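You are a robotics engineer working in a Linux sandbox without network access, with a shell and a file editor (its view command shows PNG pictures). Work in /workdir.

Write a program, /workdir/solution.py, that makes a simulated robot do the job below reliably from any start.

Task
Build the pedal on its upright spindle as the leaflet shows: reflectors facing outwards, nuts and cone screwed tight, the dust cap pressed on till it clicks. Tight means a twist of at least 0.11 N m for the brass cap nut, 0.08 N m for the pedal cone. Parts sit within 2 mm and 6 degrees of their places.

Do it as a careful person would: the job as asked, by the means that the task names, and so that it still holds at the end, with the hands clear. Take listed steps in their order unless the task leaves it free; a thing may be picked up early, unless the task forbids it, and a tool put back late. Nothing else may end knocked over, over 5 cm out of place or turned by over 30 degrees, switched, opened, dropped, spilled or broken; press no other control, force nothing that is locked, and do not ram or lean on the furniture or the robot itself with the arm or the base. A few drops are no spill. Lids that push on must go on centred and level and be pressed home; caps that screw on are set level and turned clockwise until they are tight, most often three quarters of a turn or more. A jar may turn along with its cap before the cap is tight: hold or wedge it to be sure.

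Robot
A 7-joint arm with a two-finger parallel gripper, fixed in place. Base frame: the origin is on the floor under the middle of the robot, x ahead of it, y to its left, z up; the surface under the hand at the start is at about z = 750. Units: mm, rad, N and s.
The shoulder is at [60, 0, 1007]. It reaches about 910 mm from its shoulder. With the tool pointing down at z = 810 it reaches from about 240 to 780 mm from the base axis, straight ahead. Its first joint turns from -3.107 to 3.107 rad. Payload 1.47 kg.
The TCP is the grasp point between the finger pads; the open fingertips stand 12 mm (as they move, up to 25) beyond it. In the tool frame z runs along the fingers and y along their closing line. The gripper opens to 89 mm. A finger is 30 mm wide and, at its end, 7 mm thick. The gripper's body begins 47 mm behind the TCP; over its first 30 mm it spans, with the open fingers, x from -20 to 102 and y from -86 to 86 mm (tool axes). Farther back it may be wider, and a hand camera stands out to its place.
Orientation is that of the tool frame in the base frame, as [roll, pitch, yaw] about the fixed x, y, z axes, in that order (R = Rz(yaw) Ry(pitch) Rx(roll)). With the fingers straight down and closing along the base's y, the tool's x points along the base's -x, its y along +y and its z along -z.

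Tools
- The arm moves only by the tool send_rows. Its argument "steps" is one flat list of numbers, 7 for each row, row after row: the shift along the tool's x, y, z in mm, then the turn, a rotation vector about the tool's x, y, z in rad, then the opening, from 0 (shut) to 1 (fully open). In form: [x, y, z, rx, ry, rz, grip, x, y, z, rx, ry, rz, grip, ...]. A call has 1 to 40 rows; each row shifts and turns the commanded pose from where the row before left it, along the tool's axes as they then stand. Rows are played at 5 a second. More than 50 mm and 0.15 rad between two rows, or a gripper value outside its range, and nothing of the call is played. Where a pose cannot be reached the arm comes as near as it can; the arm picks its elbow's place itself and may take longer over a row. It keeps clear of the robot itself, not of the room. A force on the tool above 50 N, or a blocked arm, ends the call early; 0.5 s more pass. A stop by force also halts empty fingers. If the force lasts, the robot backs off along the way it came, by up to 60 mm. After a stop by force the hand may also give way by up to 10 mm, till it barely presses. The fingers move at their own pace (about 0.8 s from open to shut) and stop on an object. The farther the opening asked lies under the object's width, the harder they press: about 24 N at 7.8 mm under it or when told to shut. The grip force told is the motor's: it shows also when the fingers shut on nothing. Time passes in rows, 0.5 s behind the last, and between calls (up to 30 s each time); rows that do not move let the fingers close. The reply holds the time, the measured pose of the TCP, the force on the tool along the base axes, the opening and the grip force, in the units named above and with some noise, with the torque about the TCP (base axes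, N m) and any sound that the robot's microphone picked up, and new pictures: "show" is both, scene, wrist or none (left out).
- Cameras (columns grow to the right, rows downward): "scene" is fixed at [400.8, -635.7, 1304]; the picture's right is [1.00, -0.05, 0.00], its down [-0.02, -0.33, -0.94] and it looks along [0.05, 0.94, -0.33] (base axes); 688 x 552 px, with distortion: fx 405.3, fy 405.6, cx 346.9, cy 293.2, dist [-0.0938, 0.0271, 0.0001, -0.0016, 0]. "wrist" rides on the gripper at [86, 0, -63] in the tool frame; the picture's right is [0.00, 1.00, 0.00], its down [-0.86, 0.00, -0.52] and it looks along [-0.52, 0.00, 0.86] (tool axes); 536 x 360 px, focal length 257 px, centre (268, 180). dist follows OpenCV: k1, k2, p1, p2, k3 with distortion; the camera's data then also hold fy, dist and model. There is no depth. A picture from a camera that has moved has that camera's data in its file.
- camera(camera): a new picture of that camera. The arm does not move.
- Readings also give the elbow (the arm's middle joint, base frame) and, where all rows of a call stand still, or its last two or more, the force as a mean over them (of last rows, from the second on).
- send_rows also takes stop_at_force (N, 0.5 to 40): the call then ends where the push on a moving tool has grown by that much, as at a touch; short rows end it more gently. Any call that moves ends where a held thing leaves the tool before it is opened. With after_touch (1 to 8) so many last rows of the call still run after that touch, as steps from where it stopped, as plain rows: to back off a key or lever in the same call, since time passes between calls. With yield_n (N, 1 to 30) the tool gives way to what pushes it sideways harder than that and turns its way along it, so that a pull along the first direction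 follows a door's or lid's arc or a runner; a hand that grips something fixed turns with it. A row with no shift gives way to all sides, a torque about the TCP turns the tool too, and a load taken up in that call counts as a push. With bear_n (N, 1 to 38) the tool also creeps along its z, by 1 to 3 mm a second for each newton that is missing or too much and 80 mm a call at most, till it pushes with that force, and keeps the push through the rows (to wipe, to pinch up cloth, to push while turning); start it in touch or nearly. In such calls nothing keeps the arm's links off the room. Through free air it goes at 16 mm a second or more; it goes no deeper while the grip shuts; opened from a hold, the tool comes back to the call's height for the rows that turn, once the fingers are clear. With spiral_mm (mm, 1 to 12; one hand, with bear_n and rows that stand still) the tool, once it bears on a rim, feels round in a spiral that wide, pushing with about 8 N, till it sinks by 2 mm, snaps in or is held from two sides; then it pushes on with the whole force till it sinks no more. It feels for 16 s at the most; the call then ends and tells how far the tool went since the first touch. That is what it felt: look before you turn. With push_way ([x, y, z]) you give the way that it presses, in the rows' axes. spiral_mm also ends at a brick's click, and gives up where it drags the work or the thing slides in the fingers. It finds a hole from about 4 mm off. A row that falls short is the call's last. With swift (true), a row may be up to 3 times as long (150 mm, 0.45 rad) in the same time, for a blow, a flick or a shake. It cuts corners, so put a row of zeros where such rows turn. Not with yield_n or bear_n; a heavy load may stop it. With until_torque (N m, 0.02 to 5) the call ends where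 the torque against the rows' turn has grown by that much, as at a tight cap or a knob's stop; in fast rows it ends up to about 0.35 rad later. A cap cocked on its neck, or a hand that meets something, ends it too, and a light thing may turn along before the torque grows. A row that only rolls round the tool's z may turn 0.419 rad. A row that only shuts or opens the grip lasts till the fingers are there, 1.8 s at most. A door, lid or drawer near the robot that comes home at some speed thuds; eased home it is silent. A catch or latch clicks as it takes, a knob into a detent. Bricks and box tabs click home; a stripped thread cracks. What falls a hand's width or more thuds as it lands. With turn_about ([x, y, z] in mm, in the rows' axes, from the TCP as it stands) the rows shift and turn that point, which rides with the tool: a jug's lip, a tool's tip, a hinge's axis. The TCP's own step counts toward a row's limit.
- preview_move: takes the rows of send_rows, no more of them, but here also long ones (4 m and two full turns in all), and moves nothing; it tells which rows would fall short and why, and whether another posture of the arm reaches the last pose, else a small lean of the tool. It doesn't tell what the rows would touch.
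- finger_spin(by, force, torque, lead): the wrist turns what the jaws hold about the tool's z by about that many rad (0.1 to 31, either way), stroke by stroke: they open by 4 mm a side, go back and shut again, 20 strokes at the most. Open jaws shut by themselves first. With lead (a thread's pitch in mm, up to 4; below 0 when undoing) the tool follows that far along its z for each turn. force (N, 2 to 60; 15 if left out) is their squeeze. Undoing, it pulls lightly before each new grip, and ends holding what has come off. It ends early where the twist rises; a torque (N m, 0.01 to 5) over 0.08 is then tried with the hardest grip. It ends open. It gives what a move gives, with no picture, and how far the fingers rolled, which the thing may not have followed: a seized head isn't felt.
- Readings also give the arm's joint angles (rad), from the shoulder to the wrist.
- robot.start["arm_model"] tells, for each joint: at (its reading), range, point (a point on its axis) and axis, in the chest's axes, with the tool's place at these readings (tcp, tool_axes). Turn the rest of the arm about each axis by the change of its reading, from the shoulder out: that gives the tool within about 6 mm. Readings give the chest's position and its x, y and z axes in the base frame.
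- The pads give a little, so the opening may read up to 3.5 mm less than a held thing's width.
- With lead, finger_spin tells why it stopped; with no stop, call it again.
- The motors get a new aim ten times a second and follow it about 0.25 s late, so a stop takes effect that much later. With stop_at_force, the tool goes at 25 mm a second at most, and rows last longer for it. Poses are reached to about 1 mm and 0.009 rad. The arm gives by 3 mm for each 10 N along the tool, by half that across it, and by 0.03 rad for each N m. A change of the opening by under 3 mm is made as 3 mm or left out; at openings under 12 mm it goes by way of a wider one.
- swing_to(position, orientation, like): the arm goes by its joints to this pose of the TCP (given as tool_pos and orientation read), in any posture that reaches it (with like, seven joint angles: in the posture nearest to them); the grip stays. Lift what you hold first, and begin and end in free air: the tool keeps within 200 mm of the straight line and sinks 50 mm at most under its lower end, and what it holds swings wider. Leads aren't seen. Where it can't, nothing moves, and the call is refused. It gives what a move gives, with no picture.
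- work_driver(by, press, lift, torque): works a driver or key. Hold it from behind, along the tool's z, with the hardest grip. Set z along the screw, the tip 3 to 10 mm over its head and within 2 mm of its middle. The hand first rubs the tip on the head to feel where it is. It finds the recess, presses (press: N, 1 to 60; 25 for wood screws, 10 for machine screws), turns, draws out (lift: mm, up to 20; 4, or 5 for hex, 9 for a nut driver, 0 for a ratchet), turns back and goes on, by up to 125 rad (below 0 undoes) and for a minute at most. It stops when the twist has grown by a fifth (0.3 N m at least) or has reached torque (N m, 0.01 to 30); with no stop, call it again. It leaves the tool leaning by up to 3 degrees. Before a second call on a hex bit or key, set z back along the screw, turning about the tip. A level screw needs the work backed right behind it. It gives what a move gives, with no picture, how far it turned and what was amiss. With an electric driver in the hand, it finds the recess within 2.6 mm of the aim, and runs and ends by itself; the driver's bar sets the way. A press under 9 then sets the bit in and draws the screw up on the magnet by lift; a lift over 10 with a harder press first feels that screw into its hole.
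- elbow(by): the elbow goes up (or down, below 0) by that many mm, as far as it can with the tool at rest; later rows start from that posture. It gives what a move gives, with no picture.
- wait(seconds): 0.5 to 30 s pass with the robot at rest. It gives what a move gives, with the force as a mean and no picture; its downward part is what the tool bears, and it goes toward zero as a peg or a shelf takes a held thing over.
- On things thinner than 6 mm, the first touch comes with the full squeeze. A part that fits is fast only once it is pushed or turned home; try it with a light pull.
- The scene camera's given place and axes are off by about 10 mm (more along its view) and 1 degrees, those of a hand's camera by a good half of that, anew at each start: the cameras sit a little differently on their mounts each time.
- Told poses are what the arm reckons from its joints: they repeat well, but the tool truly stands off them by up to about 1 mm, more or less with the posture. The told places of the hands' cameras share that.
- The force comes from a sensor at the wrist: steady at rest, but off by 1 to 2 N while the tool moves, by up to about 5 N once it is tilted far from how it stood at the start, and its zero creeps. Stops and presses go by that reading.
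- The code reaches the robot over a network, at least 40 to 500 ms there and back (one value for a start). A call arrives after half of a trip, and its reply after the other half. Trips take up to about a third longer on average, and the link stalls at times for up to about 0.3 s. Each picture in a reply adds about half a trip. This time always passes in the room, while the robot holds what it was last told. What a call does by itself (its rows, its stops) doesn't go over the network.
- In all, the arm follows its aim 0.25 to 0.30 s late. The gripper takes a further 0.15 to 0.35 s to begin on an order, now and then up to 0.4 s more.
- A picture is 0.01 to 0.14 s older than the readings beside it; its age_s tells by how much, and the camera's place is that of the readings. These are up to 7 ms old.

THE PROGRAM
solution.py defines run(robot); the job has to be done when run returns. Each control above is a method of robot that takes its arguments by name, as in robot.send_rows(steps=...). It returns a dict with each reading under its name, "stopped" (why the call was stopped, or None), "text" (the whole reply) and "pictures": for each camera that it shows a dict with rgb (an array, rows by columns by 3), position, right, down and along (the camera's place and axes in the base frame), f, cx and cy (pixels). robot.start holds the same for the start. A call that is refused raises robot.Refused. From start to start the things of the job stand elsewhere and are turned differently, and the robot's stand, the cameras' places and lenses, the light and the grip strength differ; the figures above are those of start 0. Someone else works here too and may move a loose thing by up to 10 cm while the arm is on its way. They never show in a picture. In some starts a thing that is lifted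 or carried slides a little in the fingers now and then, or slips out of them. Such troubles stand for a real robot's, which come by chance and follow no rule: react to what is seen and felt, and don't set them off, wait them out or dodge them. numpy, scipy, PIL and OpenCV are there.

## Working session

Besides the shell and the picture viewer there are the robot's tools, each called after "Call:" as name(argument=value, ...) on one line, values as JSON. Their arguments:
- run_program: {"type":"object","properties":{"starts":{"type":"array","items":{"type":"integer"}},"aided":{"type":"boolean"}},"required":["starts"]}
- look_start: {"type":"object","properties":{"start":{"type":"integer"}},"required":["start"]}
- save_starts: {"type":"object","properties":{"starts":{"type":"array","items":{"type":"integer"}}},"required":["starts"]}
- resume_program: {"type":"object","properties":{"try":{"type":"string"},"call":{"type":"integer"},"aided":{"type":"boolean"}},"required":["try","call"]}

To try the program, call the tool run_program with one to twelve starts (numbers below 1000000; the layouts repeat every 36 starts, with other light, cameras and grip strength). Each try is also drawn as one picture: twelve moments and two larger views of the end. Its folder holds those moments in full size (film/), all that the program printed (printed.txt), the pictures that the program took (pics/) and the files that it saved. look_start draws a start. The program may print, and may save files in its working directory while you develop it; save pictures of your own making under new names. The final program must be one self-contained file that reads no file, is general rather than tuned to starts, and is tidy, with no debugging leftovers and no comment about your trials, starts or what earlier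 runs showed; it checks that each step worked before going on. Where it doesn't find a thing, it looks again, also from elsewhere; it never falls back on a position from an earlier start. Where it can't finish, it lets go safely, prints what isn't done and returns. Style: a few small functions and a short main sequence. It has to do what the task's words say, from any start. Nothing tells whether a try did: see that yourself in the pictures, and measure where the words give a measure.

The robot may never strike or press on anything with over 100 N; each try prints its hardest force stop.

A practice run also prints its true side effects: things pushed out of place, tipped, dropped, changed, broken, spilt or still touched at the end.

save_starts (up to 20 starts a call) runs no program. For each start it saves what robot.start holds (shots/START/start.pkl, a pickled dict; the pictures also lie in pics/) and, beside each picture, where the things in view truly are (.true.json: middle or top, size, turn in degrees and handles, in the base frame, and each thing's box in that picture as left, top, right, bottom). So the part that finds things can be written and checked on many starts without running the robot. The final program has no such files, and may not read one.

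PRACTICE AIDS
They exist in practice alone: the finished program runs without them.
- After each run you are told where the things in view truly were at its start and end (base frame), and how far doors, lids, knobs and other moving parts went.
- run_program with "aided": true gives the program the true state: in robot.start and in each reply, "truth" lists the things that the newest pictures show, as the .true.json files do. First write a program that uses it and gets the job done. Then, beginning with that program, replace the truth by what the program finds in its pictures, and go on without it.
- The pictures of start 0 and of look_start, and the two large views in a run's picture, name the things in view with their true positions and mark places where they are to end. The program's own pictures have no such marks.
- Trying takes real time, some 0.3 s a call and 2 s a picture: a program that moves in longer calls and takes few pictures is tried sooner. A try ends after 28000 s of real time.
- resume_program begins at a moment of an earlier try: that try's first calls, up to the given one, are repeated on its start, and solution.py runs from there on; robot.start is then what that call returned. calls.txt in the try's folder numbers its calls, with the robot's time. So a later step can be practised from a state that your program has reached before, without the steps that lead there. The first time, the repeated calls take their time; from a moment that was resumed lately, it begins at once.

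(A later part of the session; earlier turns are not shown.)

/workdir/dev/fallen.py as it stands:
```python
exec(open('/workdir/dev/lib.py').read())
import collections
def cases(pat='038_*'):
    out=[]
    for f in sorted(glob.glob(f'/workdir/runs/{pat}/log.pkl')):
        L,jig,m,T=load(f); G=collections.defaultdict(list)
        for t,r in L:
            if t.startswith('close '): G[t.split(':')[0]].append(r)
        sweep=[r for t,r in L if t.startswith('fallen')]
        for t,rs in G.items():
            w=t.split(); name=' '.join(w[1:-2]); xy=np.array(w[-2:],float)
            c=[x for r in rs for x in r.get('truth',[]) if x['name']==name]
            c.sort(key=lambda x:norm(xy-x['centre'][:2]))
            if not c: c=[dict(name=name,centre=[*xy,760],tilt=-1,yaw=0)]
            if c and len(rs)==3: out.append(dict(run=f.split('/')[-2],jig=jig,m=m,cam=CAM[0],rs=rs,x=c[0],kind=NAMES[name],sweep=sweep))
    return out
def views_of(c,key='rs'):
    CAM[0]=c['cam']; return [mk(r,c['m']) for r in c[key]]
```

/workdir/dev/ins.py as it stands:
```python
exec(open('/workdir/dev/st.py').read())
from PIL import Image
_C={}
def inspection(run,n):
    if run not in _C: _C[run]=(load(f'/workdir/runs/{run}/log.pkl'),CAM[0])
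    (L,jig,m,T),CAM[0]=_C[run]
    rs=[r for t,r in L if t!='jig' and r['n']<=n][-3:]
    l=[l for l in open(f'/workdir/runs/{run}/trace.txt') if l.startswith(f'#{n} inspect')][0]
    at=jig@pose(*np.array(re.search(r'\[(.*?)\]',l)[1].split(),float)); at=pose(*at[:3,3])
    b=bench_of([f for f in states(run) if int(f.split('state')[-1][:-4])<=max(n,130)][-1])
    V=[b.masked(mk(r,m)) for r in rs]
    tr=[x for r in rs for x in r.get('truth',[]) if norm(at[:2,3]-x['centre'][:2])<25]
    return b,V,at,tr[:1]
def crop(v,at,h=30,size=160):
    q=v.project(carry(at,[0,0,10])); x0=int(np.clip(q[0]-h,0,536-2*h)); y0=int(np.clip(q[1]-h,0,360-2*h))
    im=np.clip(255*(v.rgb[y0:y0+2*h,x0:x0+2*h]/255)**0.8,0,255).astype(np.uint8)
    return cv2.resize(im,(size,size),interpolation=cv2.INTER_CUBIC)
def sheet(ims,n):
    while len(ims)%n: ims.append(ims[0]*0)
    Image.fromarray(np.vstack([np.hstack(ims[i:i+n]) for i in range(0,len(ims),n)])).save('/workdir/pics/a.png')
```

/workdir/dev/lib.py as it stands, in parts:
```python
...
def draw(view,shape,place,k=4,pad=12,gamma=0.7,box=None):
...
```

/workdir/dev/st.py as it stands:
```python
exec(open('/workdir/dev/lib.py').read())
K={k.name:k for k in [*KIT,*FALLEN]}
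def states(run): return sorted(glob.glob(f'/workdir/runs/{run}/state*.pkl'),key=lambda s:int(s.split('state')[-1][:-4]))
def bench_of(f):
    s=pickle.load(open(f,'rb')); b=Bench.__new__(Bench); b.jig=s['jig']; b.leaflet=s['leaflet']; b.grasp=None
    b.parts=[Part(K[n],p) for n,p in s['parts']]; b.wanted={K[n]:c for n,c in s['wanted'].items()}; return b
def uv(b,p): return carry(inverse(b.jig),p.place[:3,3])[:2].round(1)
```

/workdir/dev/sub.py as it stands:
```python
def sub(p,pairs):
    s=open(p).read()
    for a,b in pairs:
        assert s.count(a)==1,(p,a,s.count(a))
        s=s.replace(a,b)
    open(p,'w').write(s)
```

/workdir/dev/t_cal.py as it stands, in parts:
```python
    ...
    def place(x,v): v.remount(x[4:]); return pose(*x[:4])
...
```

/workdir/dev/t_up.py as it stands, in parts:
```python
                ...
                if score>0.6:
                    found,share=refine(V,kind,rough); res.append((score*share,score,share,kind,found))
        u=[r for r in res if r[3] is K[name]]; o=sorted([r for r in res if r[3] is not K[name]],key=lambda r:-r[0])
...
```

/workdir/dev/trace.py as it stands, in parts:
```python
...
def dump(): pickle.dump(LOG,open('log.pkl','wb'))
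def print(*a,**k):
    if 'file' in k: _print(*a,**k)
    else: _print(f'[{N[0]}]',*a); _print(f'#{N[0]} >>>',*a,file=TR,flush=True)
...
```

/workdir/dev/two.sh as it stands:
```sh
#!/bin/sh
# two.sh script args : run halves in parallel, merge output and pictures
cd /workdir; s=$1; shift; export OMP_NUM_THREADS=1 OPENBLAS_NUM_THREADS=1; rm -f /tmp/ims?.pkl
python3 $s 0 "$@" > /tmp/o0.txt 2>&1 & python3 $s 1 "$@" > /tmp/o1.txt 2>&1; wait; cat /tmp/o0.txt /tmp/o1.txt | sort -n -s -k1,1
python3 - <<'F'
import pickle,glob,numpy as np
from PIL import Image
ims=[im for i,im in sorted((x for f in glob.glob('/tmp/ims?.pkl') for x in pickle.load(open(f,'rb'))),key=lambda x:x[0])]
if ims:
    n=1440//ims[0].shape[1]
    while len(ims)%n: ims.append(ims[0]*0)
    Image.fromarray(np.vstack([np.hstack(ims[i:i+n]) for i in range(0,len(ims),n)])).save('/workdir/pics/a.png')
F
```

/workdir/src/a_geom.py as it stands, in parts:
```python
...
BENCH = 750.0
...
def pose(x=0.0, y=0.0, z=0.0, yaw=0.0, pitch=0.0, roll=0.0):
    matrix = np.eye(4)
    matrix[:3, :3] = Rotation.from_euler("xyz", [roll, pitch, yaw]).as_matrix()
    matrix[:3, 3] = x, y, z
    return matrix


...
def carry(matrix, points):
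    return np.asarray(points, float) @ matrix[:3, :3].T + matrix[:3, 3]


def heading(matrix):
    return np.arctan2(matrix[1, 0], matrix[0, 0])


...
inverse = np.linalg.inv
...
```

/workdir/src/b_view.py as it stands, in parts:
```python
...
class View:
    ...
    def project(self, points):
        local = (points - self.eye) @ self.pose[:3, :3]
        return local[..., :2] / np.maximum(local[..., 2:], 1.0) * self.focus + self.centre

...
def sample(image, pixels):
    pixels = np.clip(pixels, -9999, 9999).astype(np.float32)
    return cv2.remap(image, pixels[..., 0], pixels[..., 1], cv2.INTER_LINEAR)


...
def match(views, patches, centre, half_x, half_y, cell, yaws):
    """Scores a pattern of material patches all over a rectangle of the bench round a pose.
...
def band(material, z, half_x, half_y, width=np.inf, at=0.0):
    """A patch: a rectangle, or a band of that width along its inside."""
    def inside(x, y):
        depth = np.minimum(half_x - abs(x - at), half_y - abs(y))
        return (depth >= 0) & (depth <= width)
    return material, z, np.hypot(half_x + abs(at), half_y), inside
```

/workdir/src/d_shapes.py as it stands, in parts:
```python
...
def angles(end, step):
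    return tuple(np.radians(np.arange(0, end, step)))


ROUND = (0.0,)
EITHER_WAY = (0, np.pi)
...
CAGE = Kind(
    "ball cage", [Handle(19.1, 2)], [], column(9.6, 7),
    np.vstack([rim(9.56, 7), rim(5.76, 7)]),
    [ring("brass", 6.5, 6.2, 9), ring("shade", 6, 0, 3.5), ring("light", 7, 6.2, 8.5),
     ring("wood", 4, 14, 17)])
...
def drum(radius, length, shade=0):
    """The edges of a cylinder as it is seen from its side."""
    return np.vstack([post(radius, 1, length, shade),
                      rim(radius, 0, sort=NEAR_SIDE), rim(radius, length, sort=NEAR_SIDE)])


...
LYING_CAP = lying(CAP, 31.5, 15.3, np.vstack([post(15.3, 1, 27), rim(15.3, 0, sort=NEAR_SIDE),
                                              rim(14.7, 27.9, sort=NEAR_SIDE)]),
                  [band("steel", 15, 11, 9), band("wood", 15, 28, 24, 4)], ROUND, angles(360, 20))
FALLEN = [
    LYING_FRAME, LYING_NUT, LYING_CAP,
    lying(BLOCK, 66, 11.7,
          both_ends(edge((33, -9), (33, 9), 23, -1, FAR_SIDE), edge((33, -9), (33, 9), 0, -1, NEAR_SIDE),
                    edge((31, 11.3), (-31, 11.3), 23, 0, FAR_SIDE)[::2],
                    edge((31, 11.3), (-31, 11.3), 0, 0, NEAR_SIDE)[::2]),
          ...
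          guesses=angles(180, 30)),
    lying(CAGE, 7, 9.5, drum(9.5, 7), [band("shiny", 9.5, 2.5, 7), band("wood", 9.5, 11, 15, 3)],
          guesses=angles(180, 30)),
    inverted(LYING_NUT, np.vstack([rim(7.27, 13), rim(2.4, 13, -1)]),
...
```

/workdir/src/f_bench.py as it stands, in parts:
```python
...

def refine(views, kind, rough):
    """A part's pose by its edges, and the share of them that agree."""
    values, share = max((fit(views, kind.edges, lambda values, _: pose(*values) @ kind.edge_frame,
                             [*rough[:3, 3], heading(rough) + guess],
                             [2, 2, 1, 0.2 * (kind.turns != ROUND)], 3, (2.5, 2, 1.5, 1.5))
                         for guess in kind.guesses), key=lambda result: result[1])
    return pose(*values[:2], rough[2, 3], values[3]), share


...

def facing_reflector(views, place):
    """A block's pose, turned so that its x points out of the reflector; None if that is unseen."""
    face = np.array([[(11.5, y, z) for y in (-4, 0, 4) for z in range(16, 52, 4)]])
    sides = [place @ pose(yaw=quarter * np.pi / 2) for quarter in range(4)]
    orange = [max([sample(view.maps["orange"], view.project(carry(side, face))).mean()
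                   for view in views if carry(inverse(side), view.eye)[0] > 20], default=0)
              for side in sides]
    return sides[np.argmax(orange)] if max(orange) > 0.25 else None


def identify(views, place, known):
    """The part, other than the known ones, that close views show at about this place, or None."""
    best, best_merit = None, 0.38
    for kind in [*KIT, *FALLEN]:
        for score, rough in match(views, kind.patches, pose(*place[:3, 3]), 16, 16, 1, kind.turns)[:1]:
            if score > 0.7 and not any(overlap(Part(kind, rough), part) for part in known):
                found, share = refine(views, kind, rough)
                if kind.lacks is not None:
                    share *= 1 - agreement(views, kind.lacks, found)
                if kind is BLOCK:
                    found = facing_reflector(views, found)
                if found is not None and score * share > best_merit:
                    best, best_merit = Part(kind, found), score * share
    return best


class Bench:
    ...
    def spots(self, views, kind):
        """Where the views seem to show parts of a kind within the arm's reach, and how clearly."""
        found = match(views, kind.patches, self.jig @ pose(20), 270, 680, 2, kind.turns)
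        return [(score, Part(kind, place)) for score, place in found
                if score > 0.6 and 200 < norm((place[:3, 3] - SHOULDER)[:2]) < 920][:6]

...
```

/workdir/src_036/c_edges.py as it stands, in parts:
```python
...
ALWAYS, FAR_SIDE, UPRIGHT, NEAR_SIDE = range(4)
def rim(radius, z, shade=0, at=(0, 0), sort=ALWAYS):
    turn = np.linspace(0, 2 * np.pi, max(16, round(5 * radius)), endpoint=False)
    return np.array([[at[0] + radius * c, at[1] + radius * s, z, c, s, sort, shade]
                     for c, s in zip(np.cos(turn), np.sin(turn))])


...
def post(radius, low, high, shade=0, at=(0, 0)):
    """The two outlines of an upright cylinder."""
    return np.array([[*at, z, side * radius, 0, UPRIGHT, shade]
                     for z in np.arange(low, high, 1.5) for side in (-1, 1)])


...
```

View /workdir/pics/a.png

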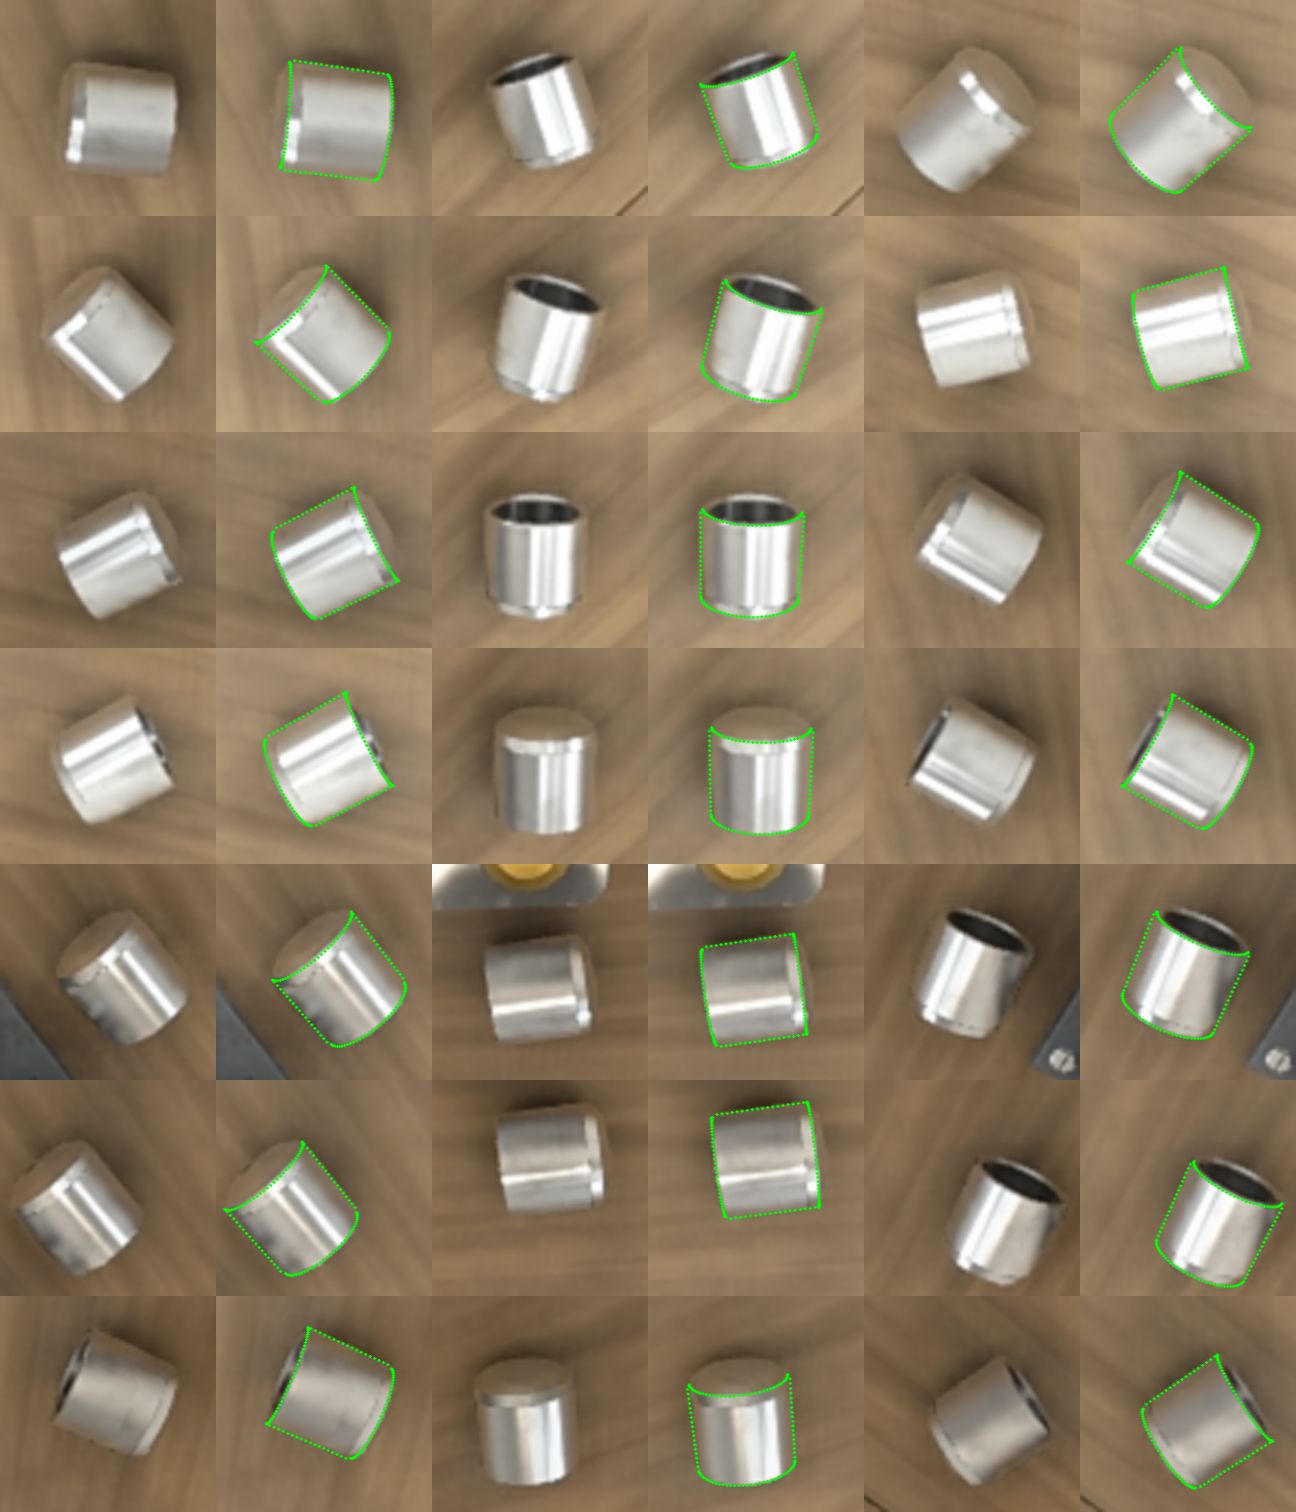

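```bash
cd /workdir && cp -r src src_043 && python3 - <<'E'
exec(open('dev/sub.py').read())
sub('src/f_bench.py',[
('''def refine(views, kind, rough):''','''def refine(views, kind, rough, guesses):'''),
('''for guess in kind.guesses), key''','''for guess in guesses), key'''),
('''def facing_reflector(views, place):
    """A block's pose, turned so that its x points out of the reflector; None if that is unseen."""
    face = np.array([[(11.5, y, z) for y in (-4, 0, 4) for z in range(16, 52, 4)]])
    sides = [place @ pose(yaw=quarter * np.pi / 2) for quarter in range(4)]
    orange = [max([sample(view.maps["orange"], view.project(carry(side, face))).mean()
                   for view in views if carry(inverse(side), view.eye)[0] > 20], default=0)
              for side in sides]
    return sides[np.argmax(orange)] if max(orange) > 0.25 else None
''','''def face_shows(views, place, material, x, ys, zs, unseen=0.0):
    """How much a face that looks along a pose's x shows a material, in the best of the views."""
    face = carry(place, [[(x, y, z) for y in ys for z in zs]])
    return max([sample(view.maps[material], view.project(face)).mean()
                for view in views if carry(inverse(place), view.eye)[0] > x + 8.5], default=unseen)


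def facing_reflector(views, place):
    """A block's pose, turned so that its x points out of the reflector; None if that is unseen."""
    sides = [place @ pose(yaw=yaw) for yaw in angles(360, 90)]
    orange = [face_shows(views, side, "orange", 11.5, (-4, 0, 4), range(16, 52, 4)) for side in sides]
    return sides[np.argmax(orange)] if max(orange) > 0.25 else None


def facing_mouth(views, place):
    """A lying cap's pose, with its x out of the open end: the closed one mirrors the bench."""
    return min((place @ pose(yaw=yaw) for yaw in EITHER_WAY), key=lambda end: face_shows(
        views, end, "wood", 15.75, range(-6, 7, 2), range(9, 22, 2), unseen=0.5))
'''),
('''                found, share = refine(views, kind, rough)
''','''                found, share = refine(views, kind, rough, kind.guesses)
                if kind is LYING_CAP:
                    found, share = refine(views, kind, facing_mouth(views, found), ROUND)
'''),
])
sub('src/d_shapes.py',[('''band("wood", 15, 28, 24, 4)], ROUND, angles(360, 20))''','''band("wood", 15, 28, 24, 4)], ROUND, angles(360, 20))''')])
E
sed -i 's/refine(V,kind,rough)/refine(V,kind,rough,kind.guesses)/' dev/*.py
cat > dev/t_x.py <<'E'
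exec(open('/workdir/dev/ins.py').read())
ims=[]
for run,n in [('043_start65',466),('043_start65',529),('043_start65',549),('043_start65',595),('043_start67',585),('043_start67',600),('043_start67',685)]:
    b,V,at,tr=inspection(run,n); p=identify(V,at,[])
    print(run,n,tr and (tr[0]['yaw'],tr[0]['tilt'],np.round(p.place[:2,3]-tr[0]['centre'][:2],1)),p.kind.name,f"y{np.degrees(heading(p.place)):.0f}")
exec(open('/workdir/dev/fallen.py').read())
kind=[k for k in FALLEN if k.name=='lying ball cage'][0]
S=[]
for run,n in [('043_start70',573),('043_start70',677)]:
    b,V,at,tr=inspection(run,n); S.append((V,at,tr))
for c in cases():
    if c['kind'] is CAGE and c['x']['tilt']>30 and c['x']['tilt']<150: S.append((views_of(c),pose(*c['x']['centre'][:2],BENCH),[c['x']]))
pickle.dump(S,open('/tmp/cages.pkl','wb')) if 0 else None
for V,at,tr in S:
    score,rough=match(V,kind.patches,at,16,16,1,kind.turns)[0]
    found,share=refine(V,kind,rough,kind.guesses); print(score,share,tr)
    for v in V:
        q=v.project(carry(at,[0,0,10])); h=24
        x0=int(np.clip(q[0]-h,0,536-2*h)); y0=int(np.clip(q[1]-h,0,360-2*h))
        ims.append(crop(v,at,h,216))
        ims.append(draw(v,kind.edges,found@kind.edge_frame,4.5,box=(x0,y0,x0+2*h,y0+2*h)))
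sheet(ims,6)
E
head -20 dev/lib.py; ./build.sh dev/trace.py; python3 dev/t_x.py
```

```text
import sys,pickle,json,time,glob
sys.path.insert(0,'/workdir/dev')
exec(''.join(open(f).read() for f in sorted(glob.glob('/workdir/src/[a-y]_*.py'))))
from mont import mont
from scipy.optimize import least_squares
np.set_printoptions(precision=3,suppress=True,linewidth=170)
def draw(view,shape,place,k=4,pad=12,gamma=0.7,box=None):
    px,n,sh=outline(view,shape,place)
    ok=(px[:,0]>0)&(px[:,0]<536)&(px[:,1]>0)&(px[:,1]<360)
    if box is None:
        if not ok.any(): return np.zeros((10,10,3),np.uint8)
        lo=np.maximum(px[ok].min(0)-pad,0).astype(int); hi=np.minimum(px[ok].max(0)+pad,[536,360]).astype(int)
    else: lo=np.array(box[:2]);hi=np.array(box[2:])
    im=np.clip(255*(view.rgb[lo[1]:hi[1],lo[0]:hi[0]]/255)**gamma,0,255).astype(np.uint8)
    im=cv2.resize(im,None,fx=k,fy=k,interpolation=cv2.INTER_CUBIC)
    for p,s in zip(px,sh):
        q=((p-lo+0.5)*k-0.5)*16
        if s: cv2.circle(im,(int(q[0]),int(q[1])),14,(0,255,0),-1,cv2.LINE_AA,4)
    return im
Rt=np.array([[0,1,0],[-0.8558,0,-0.5174],[-0.5174,0,0.8558]])
043_start65 466 (107.0, 90, array([ 0. , -0.3])) lying dust cap y16
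043_start65 529 (-95.0, 90, array([-0.4, -0.5])) lying dust cap y-5
043_start65 549 (-91.0, 90, array([0.2, 1.1])) lying dust cap y-2
043_start65 595 (-90.0, 90, array([ 0.6, -0.4])) lying dust cap y-180
043_start67 585 (50.0, 90, array([0.2, 0.7])) lying dust cap y140
043_start67 600 (50.0, 90, array([ 0.3, -0.4])) lying dust cap y139
043_start67 685 (-60.0, 90, array([0.4, 0.3])) lying dust cap y-150Traceback (most recent call last):
  File "/workdir/dev/t_x.py", line 10, in <module>
    b,V,at,tr=inspection(run,n); S.append((V,at,tr))
              ~~~~~~~~~~^^^^^^^
  File "<string>", line 11, in inspection
  File "<string>", line 914, in masked
KeyError: Kind(name='frame', handles=[Handle(width=66.7, z=60, yaws=(1.5707963267948966, -1.5707963267948966), x=0.0, stances=((0, 0), (0, 6), (0, -6), (0, 12), (0, -12), (0.12, -12), (-0.12, 12), (0.12, -6), (-0.12, 6), (0.2, 14), (-0.2, -14), (0.4, 14), (-0.4, -14), (0.6, 14), (0.8, 14)))], spares=[Handle(width=25, z=2, yaws=(0, 3.141592653589793), x=0.0, stances=((0, 0), (0, 6), (0, -6), (0, 12), (0, -12), (0.12, -12), (-0.12, 12), (0.12, -6), (-0.12, 6), (0.2, 14), (-0.2, -14), (0.4, 14), (-0.4, -14), (0.6, 14), (0.8, 14))), Handle(width=4.7, z=50, yaws=(np.float64(0.0), np.float64(0.2617993877991494), np.float64(0.5235987755982988), np.float64(0.7853981633974483), np.float64(1.0471975511965976), np.float64(1.3089969389957472), np.float64(1.5707963267948966), np.float64(1.8325957145940461), np.float64(2.0943951023931953), np.float64(2.356194490192345), np.float64(2.6179938779914944), np.float64(2.8797932657906435), np.float64(3.141592653589793), np.float64(3.4033920413889427), np.float64(3.6651914291880923), np.float64(3.9269908169872414), np.float64(4.1887902047863905), np.float64(4.4505895925855405), np.float64(4.71238898038469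), np.float64(4.974188368183839), np.float64(5.235987755982989), np.float64(5.497787143782138), np.float64(5.759586531581287), np.float64(6.021385919380437)), x=31.0, stances=((0, 0), (0, 6), (0, -6), (0, 12), (0, -12), (0.12, -12), (-0.12, 12), (0.12, -6), (-0.12, 6), (0.2, 14), (-0.2, -14), (0.4, 14), (-0.4, -14), (0.6, 14), (0.8, 14))), Handle(width=4.7, z=50, yaws=(np.float64(0.0), np.float64(0.2617993877991494), np.float64(0.5235987755982988), np.float64(0.7853981633974483), np.float64(1.0471975511965976), np.float64(1.3089969389957472), np.float64(1.5707963267948966), np.float64(1.8325957145940461), np.float64(2.0943951023931953), np.float64(2.356194490192345), np.float64(2.6179938779914944), np.float64(2.8797932657906435), np.float64(3.141592653589793), np.float64(3.4033920413889427), np.float64(3.6651914291880923), np.float64(3.9269908169872414), np.float64(4.1887902047863905), np.float64(4.4505895925855405), np.float64(4.71238898038469), np.float64(4.974188368183839), np.float64(5.235987755982989), np.float64(5.497787143782138), np.float64(5.759586531581287), np.float64(6.021385919380437)), x=-31.0, stances=((0, 0), (0, 6), (0, -6), (0, 12), (0, -12), (0.12, -12), (-0.12, 12), (0.12, -6), (-0.12, 6), (0.2, 14), (-0.2, -14), (0.4, 14), (-0.4, -14), (0.6, 14), (0.8, 14)))], solid=array([[-44.3  , -12.3  ,   0.   ],
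       [-44.3  , -12.3  ,   2.   ],
       [-44.3  , -12.3  ,   4.   ],
       ...,
       [-29.303,   1.697,  76.615],
       [-29.303,   1.697,  79.808],
       [-29.303,   1.697,  83.   ]], shape=(1288, 3)), edges=array([[ 44.25,  -8.  ,   3.3 , ...,  -0.  ,   0.  ,   0.  ],
       [ 44.25,  -6.4 ,   3.3 , ...,  -0.  ,   0.  ,   0.  ],
       [ 44.25,  -4.8 ,   3.3 , ...,  -0.  ,   0.  ,   0.  ],
       ...,
       [-31.  ,  -0.  ,  71.5 , ...,  -0.  ,   2.  ,   0.  ],
       [-31.  ,  -0.  ,  74.5 , ...,  -0.  ,   2.  ,   0.  ],
       [-31.  ,  -0.  ,  76.  , ...,  -0.  ,   2.  ,   0.  ]], shape=(223, 7)), patches=[('metal', 4, np.float64(43.174066289845804), <function band.<locals>.inside at 0x7f4a60450040>), ('metal', 4, np.float64(43.174066289845804), <function band.<locals>.inside at 0x7f4a5cf9bb00>), ('wood', 2, 50, <function <lambda> at 0x7f4a5cf9bba0>), ('wood', 2, 50, <function <lambda> at 0x7f4a5cf9bd80>), ('wood', 2, 56, <function <lambda> at 0x7f4a5cf9be20>)], turns=(np.float64(0.0), np.float64(0.06981317007977318), np.float64(0.13962634015954636), np.float64(0.20943951023931956), np.float64(0.2792526803190927), np.float64(0.3490658503988659), np.float64(0.4188790204786391), np.float64(0.4886921905584123), np.float64(0.5585053606381855), np.float64(0.6283185307179586), np.float64(0.6981317007977318), np.float64(0.767944870877505), np.float64(0.8377580409572782), np.float64(0.9075712110370514), np.float64(0.9773843811168246), np.float64(1.0471975511965976), np.float64(1.117010721276371), np.float64(1.1868238913561442), np.float64(1.2566370614359172), np.float64(1.3264502315156905), np.float64(1.3962634015954636), np.float64(1.4660765716752369), np.float64(1.53588974175501), np.float64(1.6057029118347832), np.float64(1.6755160819145565), np.float64(1.7453292519943295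), np.float64(1.8151424220741028), np.float64(1.8849555921538759), np.float64(1.9547687622336491), np.float64(2.0245819323134224), np.float64(2.0943951023931953), np.float64(2.1642082724729685), np.float64(2.234021442552742), np.float64(2.303834612632515), np.float64(2.3736477827122884), np.float64(2.443460952792061), np.float64(2.5132741228718345), np.float64(2.5830872929516078), np.float64(2.652900463031381), np.float64(2.722713633111154), np.float64(2.792526803190927), np.float64(2.8623399732707004), np.float64(2.9321531433504737), np.float64(3.001966313430247), np.float64(3.07177948351002)), guesses=(0.0,), lacks=None, becomes=None, tilt=None, on_side=False)
```

View /workdir/pics/a.png

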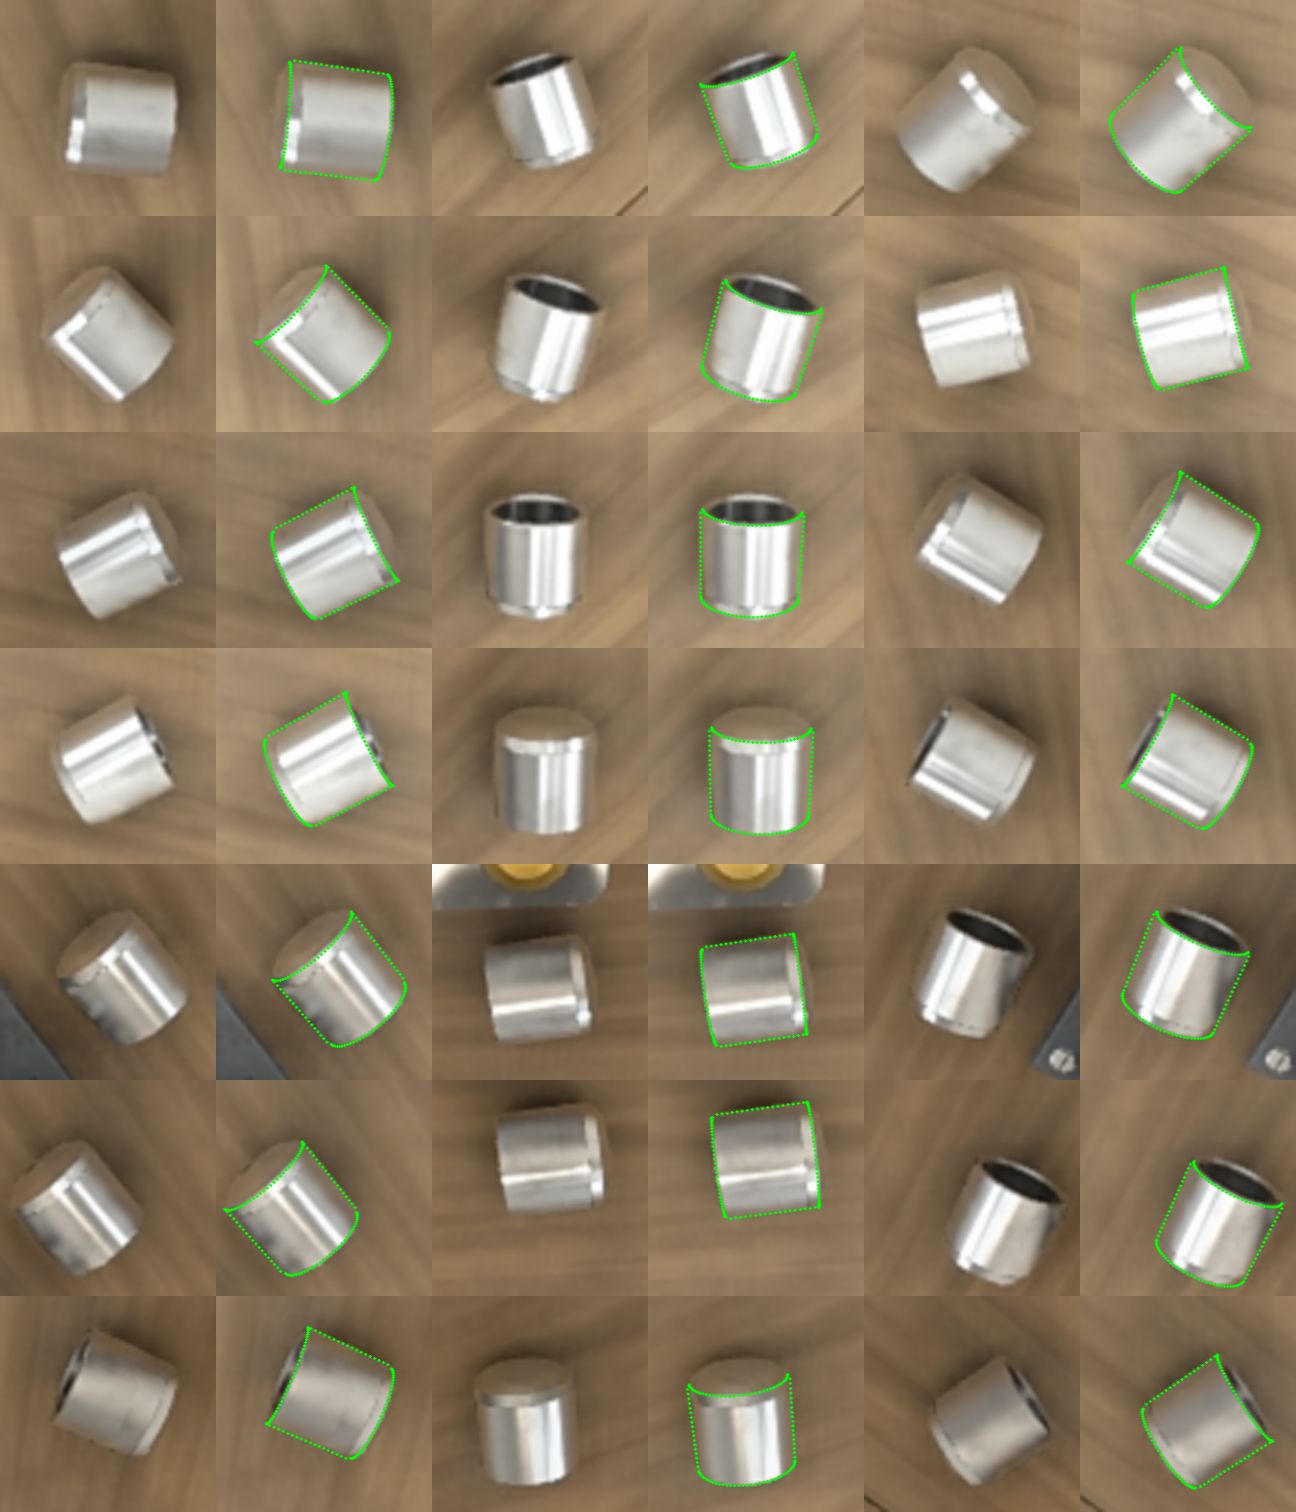

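```bash
cd /workdir && cat > dev/t_x.py <<'E'
exec(open('/workdir/dev/ins.py').read())
exec(open('/workdir/dev/fallen.py').read().split('\n',1)[1])
ims=[]
kind=[k for k in FALLEN if k.name=='lying ball cage'][0]
S=[]
for run,n in [('043_start70',573),('043_start70',677)]:
    b,V,at,tr=inspection(run,n); S.append((V,at,tr))
for c in cases():
    if c['kind'] is CAGE and c['x']['tilt']>30 and c['x']['tilt']<150: S.append((views_of(c),pose(*c['x']['centre'][:2],BENCH),[c['x']]))
for V,at,tr in S:
    score,rough=match(V,kind.patches,at,16,16,1,kind.turns)[0]
    found,share=refine(V,kind,rough,kind.guesses); print(round(score,2),round(share,2),tr and (tr[0]['tilt'],np.round(found[:2,3]-tr[0]['centre'][:2],1),tr[0]['centre'][2]))
    for v in V:
        q=v.project(carry(at,[0,0,10])); h=24
        x0=int(np.clip(q[0]-h,0,536-2*h)); y0=int(np.clip(q[1]-h,0,360-2*h))
        ims.append(crop(v,at,h,192))
        ims.append(draw(v,kind.edges,found@kind.edge_frame,4,box=(x0,y0,x0+2*h,y0+2*h)))
sheet(ims,6)
E
python3 dev/t_x.py 2>&1 | cut -c1-200 | tail
```

```text
0.8 0.48 (90, array([ 1.1, -0.3]), 760.0)
0.81 0.6 (90, array([-0.1, -0.1]), 760.0)
0.84 0.74 (90, array([-0.3, -0.2]), 760.0)
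```

View /workdir/pics/a.png

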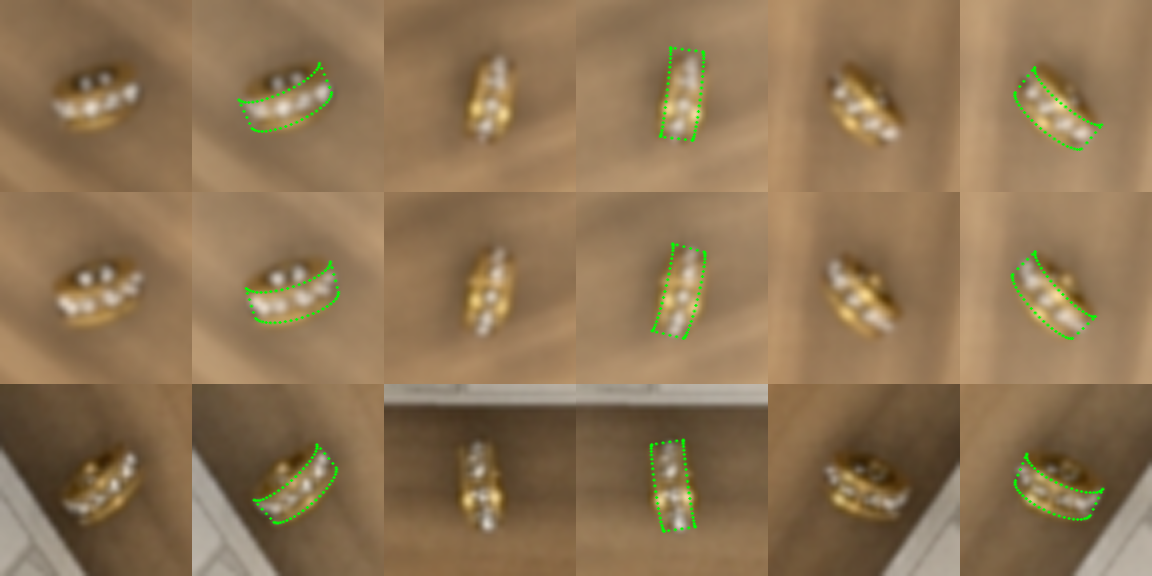

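```bash
cd /workdir && cat > dev/t_x.py <<'E'
exec(open('/workdir/dev/ins.py').read())
exec(open('/workdir/dev/fallen.py').read().split('\n',1)[1])
import dataclasses
kind=[k for k in FALLEN if k.name=='lying ball cage'][0]
S=[]
for run,n in [('043_start70',573),('043_start70',677)]:
    b,V,at,tr=inspection(run,n); S.append((V,at,tr))
for c in cases():
    if c['kind'] is CAGE and c['x']['tilt']>30 and c['x']['tilt']<150: S.append((views_of(c),pose(*c['x']['centre'][:2],BENCH),[c['x']]))
for name,P in dict(old=kind.patches,a=[band("shiny",17,2.5,5),band("wood",9.5,11,15,3)],b=[band("shiny",17,2,5),band("light",17,2,5),band("wood",9.5,11,15,3)],c=[band("shiny",14,2.5,6),band("wood",9.5,11,15,3)],d=[band("shiny",17,2.5,5),band("wood",17,11,15,3)]).items():
    print(name,[round(float(match(V,P,at,16,16,1,kind.turns)[0][0]),2) for V,at,tr in S])
P=[band("shiny",17,2.5,5),band("wood",9.5,11,15,3)]
def cut(e,c): return e
for name,E in dict(old=kind.edges,s1=drum(9.5,7,1),r=np.vstack([rim(9.5,0,sort=NEAR_SIDE),rim(9.5,7,sort=NEAR_SIDE)]),r9=drum(9,7),r1=np.vstack([post(9.2,2,6,1),rim(9.3,0,sort=NEAR_SIDE),rim(9.3,7,sort=NEAR_SIDE)]),r2=np.vstack([post(9.2,2,6,1),rim(9.3,0.4,sort=NEAR_SIDE),rim(9.3,6.6,sort=NEAR_SIDE)]),r3=np.vstack([post(9,2,6,1),rim(9,0.4,sort=NEAR_SIDE),rim(9,6.6,sort=NEAR_SIDE)])).items():
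    k=dataclasses.replace(kind,edges=E); o=[]
    for V,at,tr in S:
        score,rough=match(V,P,at,16,16,1,kind.turns)[0]
        found,share=refine(V,k,rough,k.guesses); o.append((round(share,2),np.round(found[:2,3]-tr[0]['centre'][:2],1),round(np.degrees(heading(found)))%180))
    print(name,o)
E
python3 dev/t_x.py 2>&1 | cut -c1-200 | tail -20
```

```text
old [0.8, 0.81, 0.84]
a [0.81, 0.84, 0.83]
b [0.84, 0.86, 0.86]
c [0.81, 0.83, 0.82]
d [0.81, 0.84, 0.83]
old [(np.float64(0.6), array([0.2, 0. ]), 97), (np.float64(0.62), array([-0.1, -0.1]), 99), (np.float64(0.74), array([-0.3, -0.2]), 147)]
s1 [(np.float64(0.57), array([ 0.1, -0. ]), 97), (np.float64(0.55), array([-0.1, -0.1]), 99), (np.float64(0.73), array([-0.3, -0.3]), 147)]
r [(np.float64(0.62), array([ 0.1, -0. ]), 97), (np.float64(0.61), array([-0.1, -0.2]), 99), (np.float64(0.76), array([-0.3, -0.3]), 148)]
r9 [(np.float64(0.63), array([ 0.1, -0. ]), 98), (np.float64(0.56), array([ 0., -0.]), 99), (np.float64(0.76), array([-0.4, -0.3]), 148)]
r1 [(np.float64(0.59), array([0.3, 0. ]), 97), (np.float64(0.63), array([-0.1, -0.1]), 100), (np.float64(0.77), array([-0.3, -0.3]), 148)]
r2 [(np.float64(0.43), array([0.9, 0.4]), 103), (np.float64(0.57), array([-0.5,  0.6]), 103), (np.float64(0.69), array([-0.3,  0.3]), 140)]
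r3 [(np.float64(0.47), array([0.8, 0.3]), 104), (np.float64(0.56), array([-0.5,  0.7]), 102), (np.float64(0.54), array([ 0.1, -0. ]), 134)]
```

```bash
cd /workdir && python3 - <<'E'
exec(open('dev/sub.py').read())
sub('src/d_shapes.py',[('''[band("shiny", 9.5, 2.5, 7), band("wood", 9.5, 11, 15, 3)],
          guesses''','''
          [band("shiny", 17, 2, 5), band("light", 17, 2, 5), band("wood", 9.5, 11, 15, 3)],
          guesses'''),('drum(9.5, 7), \n','drum(9.5, 7),\n')])
sub('src/f_bench.py',[('< 920][:6]','< 920][:8]')])
E
dev/two.sh dev/t_up.py 5 | awk '{print}' | sort -k2,2 -k5,5nr | awk '{c[$2]++; if(c[$2]<=3) print}'; dev/two.sh dev/t_fall.py | cut -c1-110
```

```text
5  cage 0.64 ly- nut 0.36
5  cage 0.68 ly- nut 0.36
5  cage 0.69 ly- nut 0.33
4 arrel 0.59 []
4 arrel 0.63 []
4 arrel 0.65 []
2 block 0.85 ly-cone 0.33
2 block 0.85 ly-cone 0.27
2 block 0.65 ly-cone 0.26
7 cone 0.83 ly-cone 0.39
7 cone 0.87 ly-cone 0.39
7 cone 0.77 ly-cone 0.33
0 frame 0.80 ly-cage 0.29
0 frame 0.85 ly-cage 0.28
0 frame 0.85 ly-rrel 0.27
6 p nut 0.64 ly- nut 0.48
6 p nut 0.66 ly- nut 0.46
6 p nut 0.68 ly- nut 0.51
1 plate 0.90 ly-cage 0.35
1 plate 0.94 ly-cage 0.34
1 plate 0.94 ly-rrel 0.29
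3 t cap 0.76 in- cap 0.54
3 t cap 0.79 in- cap 0.50
3 t cap 0.80 in- cap 0.43
0 21  cage -1 | L cage 0.83 0.51 d1 | L  nut 0.60 0.51 d2 | U  nut 0.64 0.42 d1
1 22  cage 157 | 
2 25  cage 90 | L cage 0.86 0.75 d0 | L  nut 0.69 0.52 d1 | U  nut 0.72 0.49 d1
3 25  cage 180 | U cage 0.99 0.96 d0 | I  nut 0.83 0.47 d1 | L  nut 0.78 0.49 d4
4 17 arrel 83 | L rrel 0.76 0.42 d7 | L cage 0.73 0.39 d3 | L  cap 0.74 0.29 d13
5 18 arrel 90 | L rrel 1.00 0.59 d1 | L cage 0.91 0.43 d25 | L  cap 0.92 0.24 d12
6 19 arrel 90 | L rrel 1.00 0.67 d1 | L cage 0.88 0.48 d24 | L  cap 0.93 0.22 d11
7 24 arrel -1 | L rrel 0.98 0.57 d1 | L cage 0.82 0.37 d18 | L  cap 0.91 0.27 d13
8 25 arrel 90 | L rrel 0.94 0.70 d1 | L cage 0.83 0.38 d19 | L  cap 0.91 0.25 d13
9 26 arrel -1 | L rrel 1.00 0.61 d1 | L cage 0.85 0.41 d18 | L  cap 0.92 0.27 d11
10 17 p nut 90 | L  nut 0.94 0.59 d2 | U  nut 0.93 0.51 d1 | L cage 0.94 0.39 d3
11 17 p nut 0 | L cage 0.60 0.34 d10 | L rame 0.57 0.18 d17
12 22 p nut 90 | L cage 0.83 0.46 d2 | L  nut 0.68 0.45 d0 | U  nut 0.67 0.35 d2
13 17 cone 90 | L cone 0.98 0.82 d1 | L cage 0.69 0.61 d2 | U cone 0.65 0.22 d4
14 18 cone 90 | L cone 0.96 0.76 d0 | L cage 0.58 0.53 d2 | U cone 0.70 0.28 d2
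15 17 t cap 90 | L cage 0.97 0.59 d13 | L  cap 0.75 0.61 d3 | L cone 0.60 0.61 d16
16 18 t cap 90 | L  cap 1.00 0.62 d4 | U  cap 0.97 0.42 d2 | I  cap 0.93 0.28 d2
17 19 t cap 180 | I  cap 0.85 0.75 d1 | U  cap 0.89 0.59 d2 | L  cap 0.84 0.41 d4
18 21 t cap -1 | U  cap 0.70 0.44 d6 | L  cap 0.72 0.38 d7 | L cone 0.63 0.34 d16
19 26 t cap -1 | L  cap 1.00 0.73 d1 | U  cap 0.96 0.45 d3 | I  cap 0.91 0.29 d2
20 14 frame -1 | L rame 0.60 0.33 d13
21 21 frame -1 | L rame 0.89 0.61 d1 | L  nut 0.71 0.54 d27 | U  nut 0.63 0.51 d28
22 22 frame 98 | L rame 0.95 0.80 d1 | U late 0.59 0.14 d24 | U rame 0.59 0.14 d26
23 26 frame -1 | L rame 0.94 0.78 d1
24 14 block -1 | L lock 0.99 0.55 d1 | U late 0.88 0.19 d1 | U rame 0.88 0.17 d2
25 17 block 90 | L cone 0.70 0.23 d20 | U lock 0.60 0.24 d15 | L rame 0.74 0.16 d17
26 18 block 90 | L lock 1.00 0.84 d0 | U lock 0.75 0.22 d9 | U rame 0.89 0.18 d3
27 18 block 90 | L lock 1.00 0.70 d0 | U lock 0.76 0.27 d7 | U late 0.89 0.20 d4
28 19 block 90 | L lock 1.00 0.65 d2 | I  cap 0.84 0.17 d18 | U late 0.92 0.13 d6
29 19 block 90 | L lock 0.89 0.45 d3 | L cone 0.61 0.36 d18 | U rame 0.61 0.22 d1
30 21 block -1 | L lock 0.97 0.69 d3 | L cone 0.70 0.21 d21 | U lock 0.69 0.16 d2
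31 21 block -1 | L lock 1.00 0.81 d1 | L cone 0.70 0.27 d24 | U late 0.86 0.21 d4
32 22 block 90 | U cage 0.57 0.73 d26 | L lock 0.91 0.44 d3 | L  nut 0.62 0.50 d24
33 22 block 90 | L lock 1.00 0.68 d1 | U rame 0.87 0.16 d4 | L cone 0.71 0.20 d24
34 24 block -1 | L lock 1.00 0.84 d0 | U late 0.87 0.21 d4 | I  cap 0.77 0.19 d18
35 24 block -1 | L lock 0.92 0.65 d1 | L cone 0.71 0.27 d25 | U lock 0.70 0.23 d2
36 25 block 90 | L lock 1.00 0.73 d1 | L cone 0.72 0.30 d18 | U late 0.88 0.19 d1
37 25 block 90 | L lock 1.00 0.83 d1 | L cone 0.68 0.23 d17 | U late 0.87 0.16 d0
38 26 block -1 | L lock 1.00 0.75 d1 | U late 0.88 0.21 d1 | I  cap 0.77 0.20 d19
39 26 block -1 | L lock 0.94 0.79 d0 | L cone 0.68 0.32 d17 | U late 0.62 0.24 d2
```

```bash
cd /workdir && cat > dev/t_x.py <<'E'
exec(open('/workdir/dev/ins.py').read())
exec(open('/workdir/dev/fallen.py').read().split('\n',1)[1])
kind=[k for k in FALLEN if k.name=='lying ball cage'][0]
S=[]
for run,n in [('043_start70',573),('043_start70',677)]:
    b,V,at,tr=inspection(run,n); S.append((V,at,tr))
C=cases(); C.sort(key=lambda c:c['kind'].name)
for i in (2,0,15,5,6,10,12):
    c=C[i]; S.append((views_of(c),pose(*c['x']['centre'][:2],BENCH),[c['x']]))
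W=band("wood",9.5,11,15,3)
def rims(m,z,a,b,y): return (m,z,8,lambda x,yy:(abs(x)>a)&(abs(x)<b)&(abs(yy)<y))
for name,P in dict(old=[band("shiny", 9.5, 2.5, 7),W],b=kind.patches,
   c=[band("shiny",17,2,5),band("light",17,2,5),rims("brass",17,1.5,3.6,5),W],
   d=[band("shiny",14,2.5,6),band("light",17,2,5),rims("brass",12,1.5,3.6,6),W],
   e=[band("shiny",14,2.5,6),band("light",17,2,5),rims("brass",9,1.5,4.6,6),W],
   f=[band("shiny",14,2.5,6),band("light",17,2,5),band("wood",17,9.5,13.5,3),band("wood",5,11,15,3)],
   g=[band("shiny",14,2.5,6),band("light",17,2,5),rims("wood",19,5.5,7.6,6),W],
   ).items():
    print(name,[round(float((match(V,P,at,16,16,1,kind.turns) or [[0]])[0][0]),2) for V,at,tr in S])
ims=[]
for V,at,tr in S[3:]: ims+=[crop(v,at,36) for v in V]
sheet(ims,9)
E
python3 dev/t_x.py 2>&1 | cut -c1-200 | tail -20
```

```text
old [0.8, 0.81, 0.84, 0.77, 0.71, 0.86, 0.83, 0.94, 0.66]
b [0.84, 0.86, 0.86, 0.83, 0.97, 0.91, 0.88, 0.94, 0.75]
c [0.7, 0.73, 0.79, 0.69, 0.0, 0.0, 0.0, 0.94, 0.78]
d [0.65, 0.67, 0.74, 0.68, 0.0, 0.0, 0.0, 0.95, 0.77]
e [0.65, 0.68, 0.75, 0.65, 0.0, 0.0, 0.0, 0.94, 0.74]
f [0.87, 0.88, 0.86, 0.85, 0.72, 0.85, 0.81, 0.91, 0.68]
g [0.84, 0.85, 0.82, 0.8, 0.71, 0.67, 0.68, 0.82, 0.68]
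```

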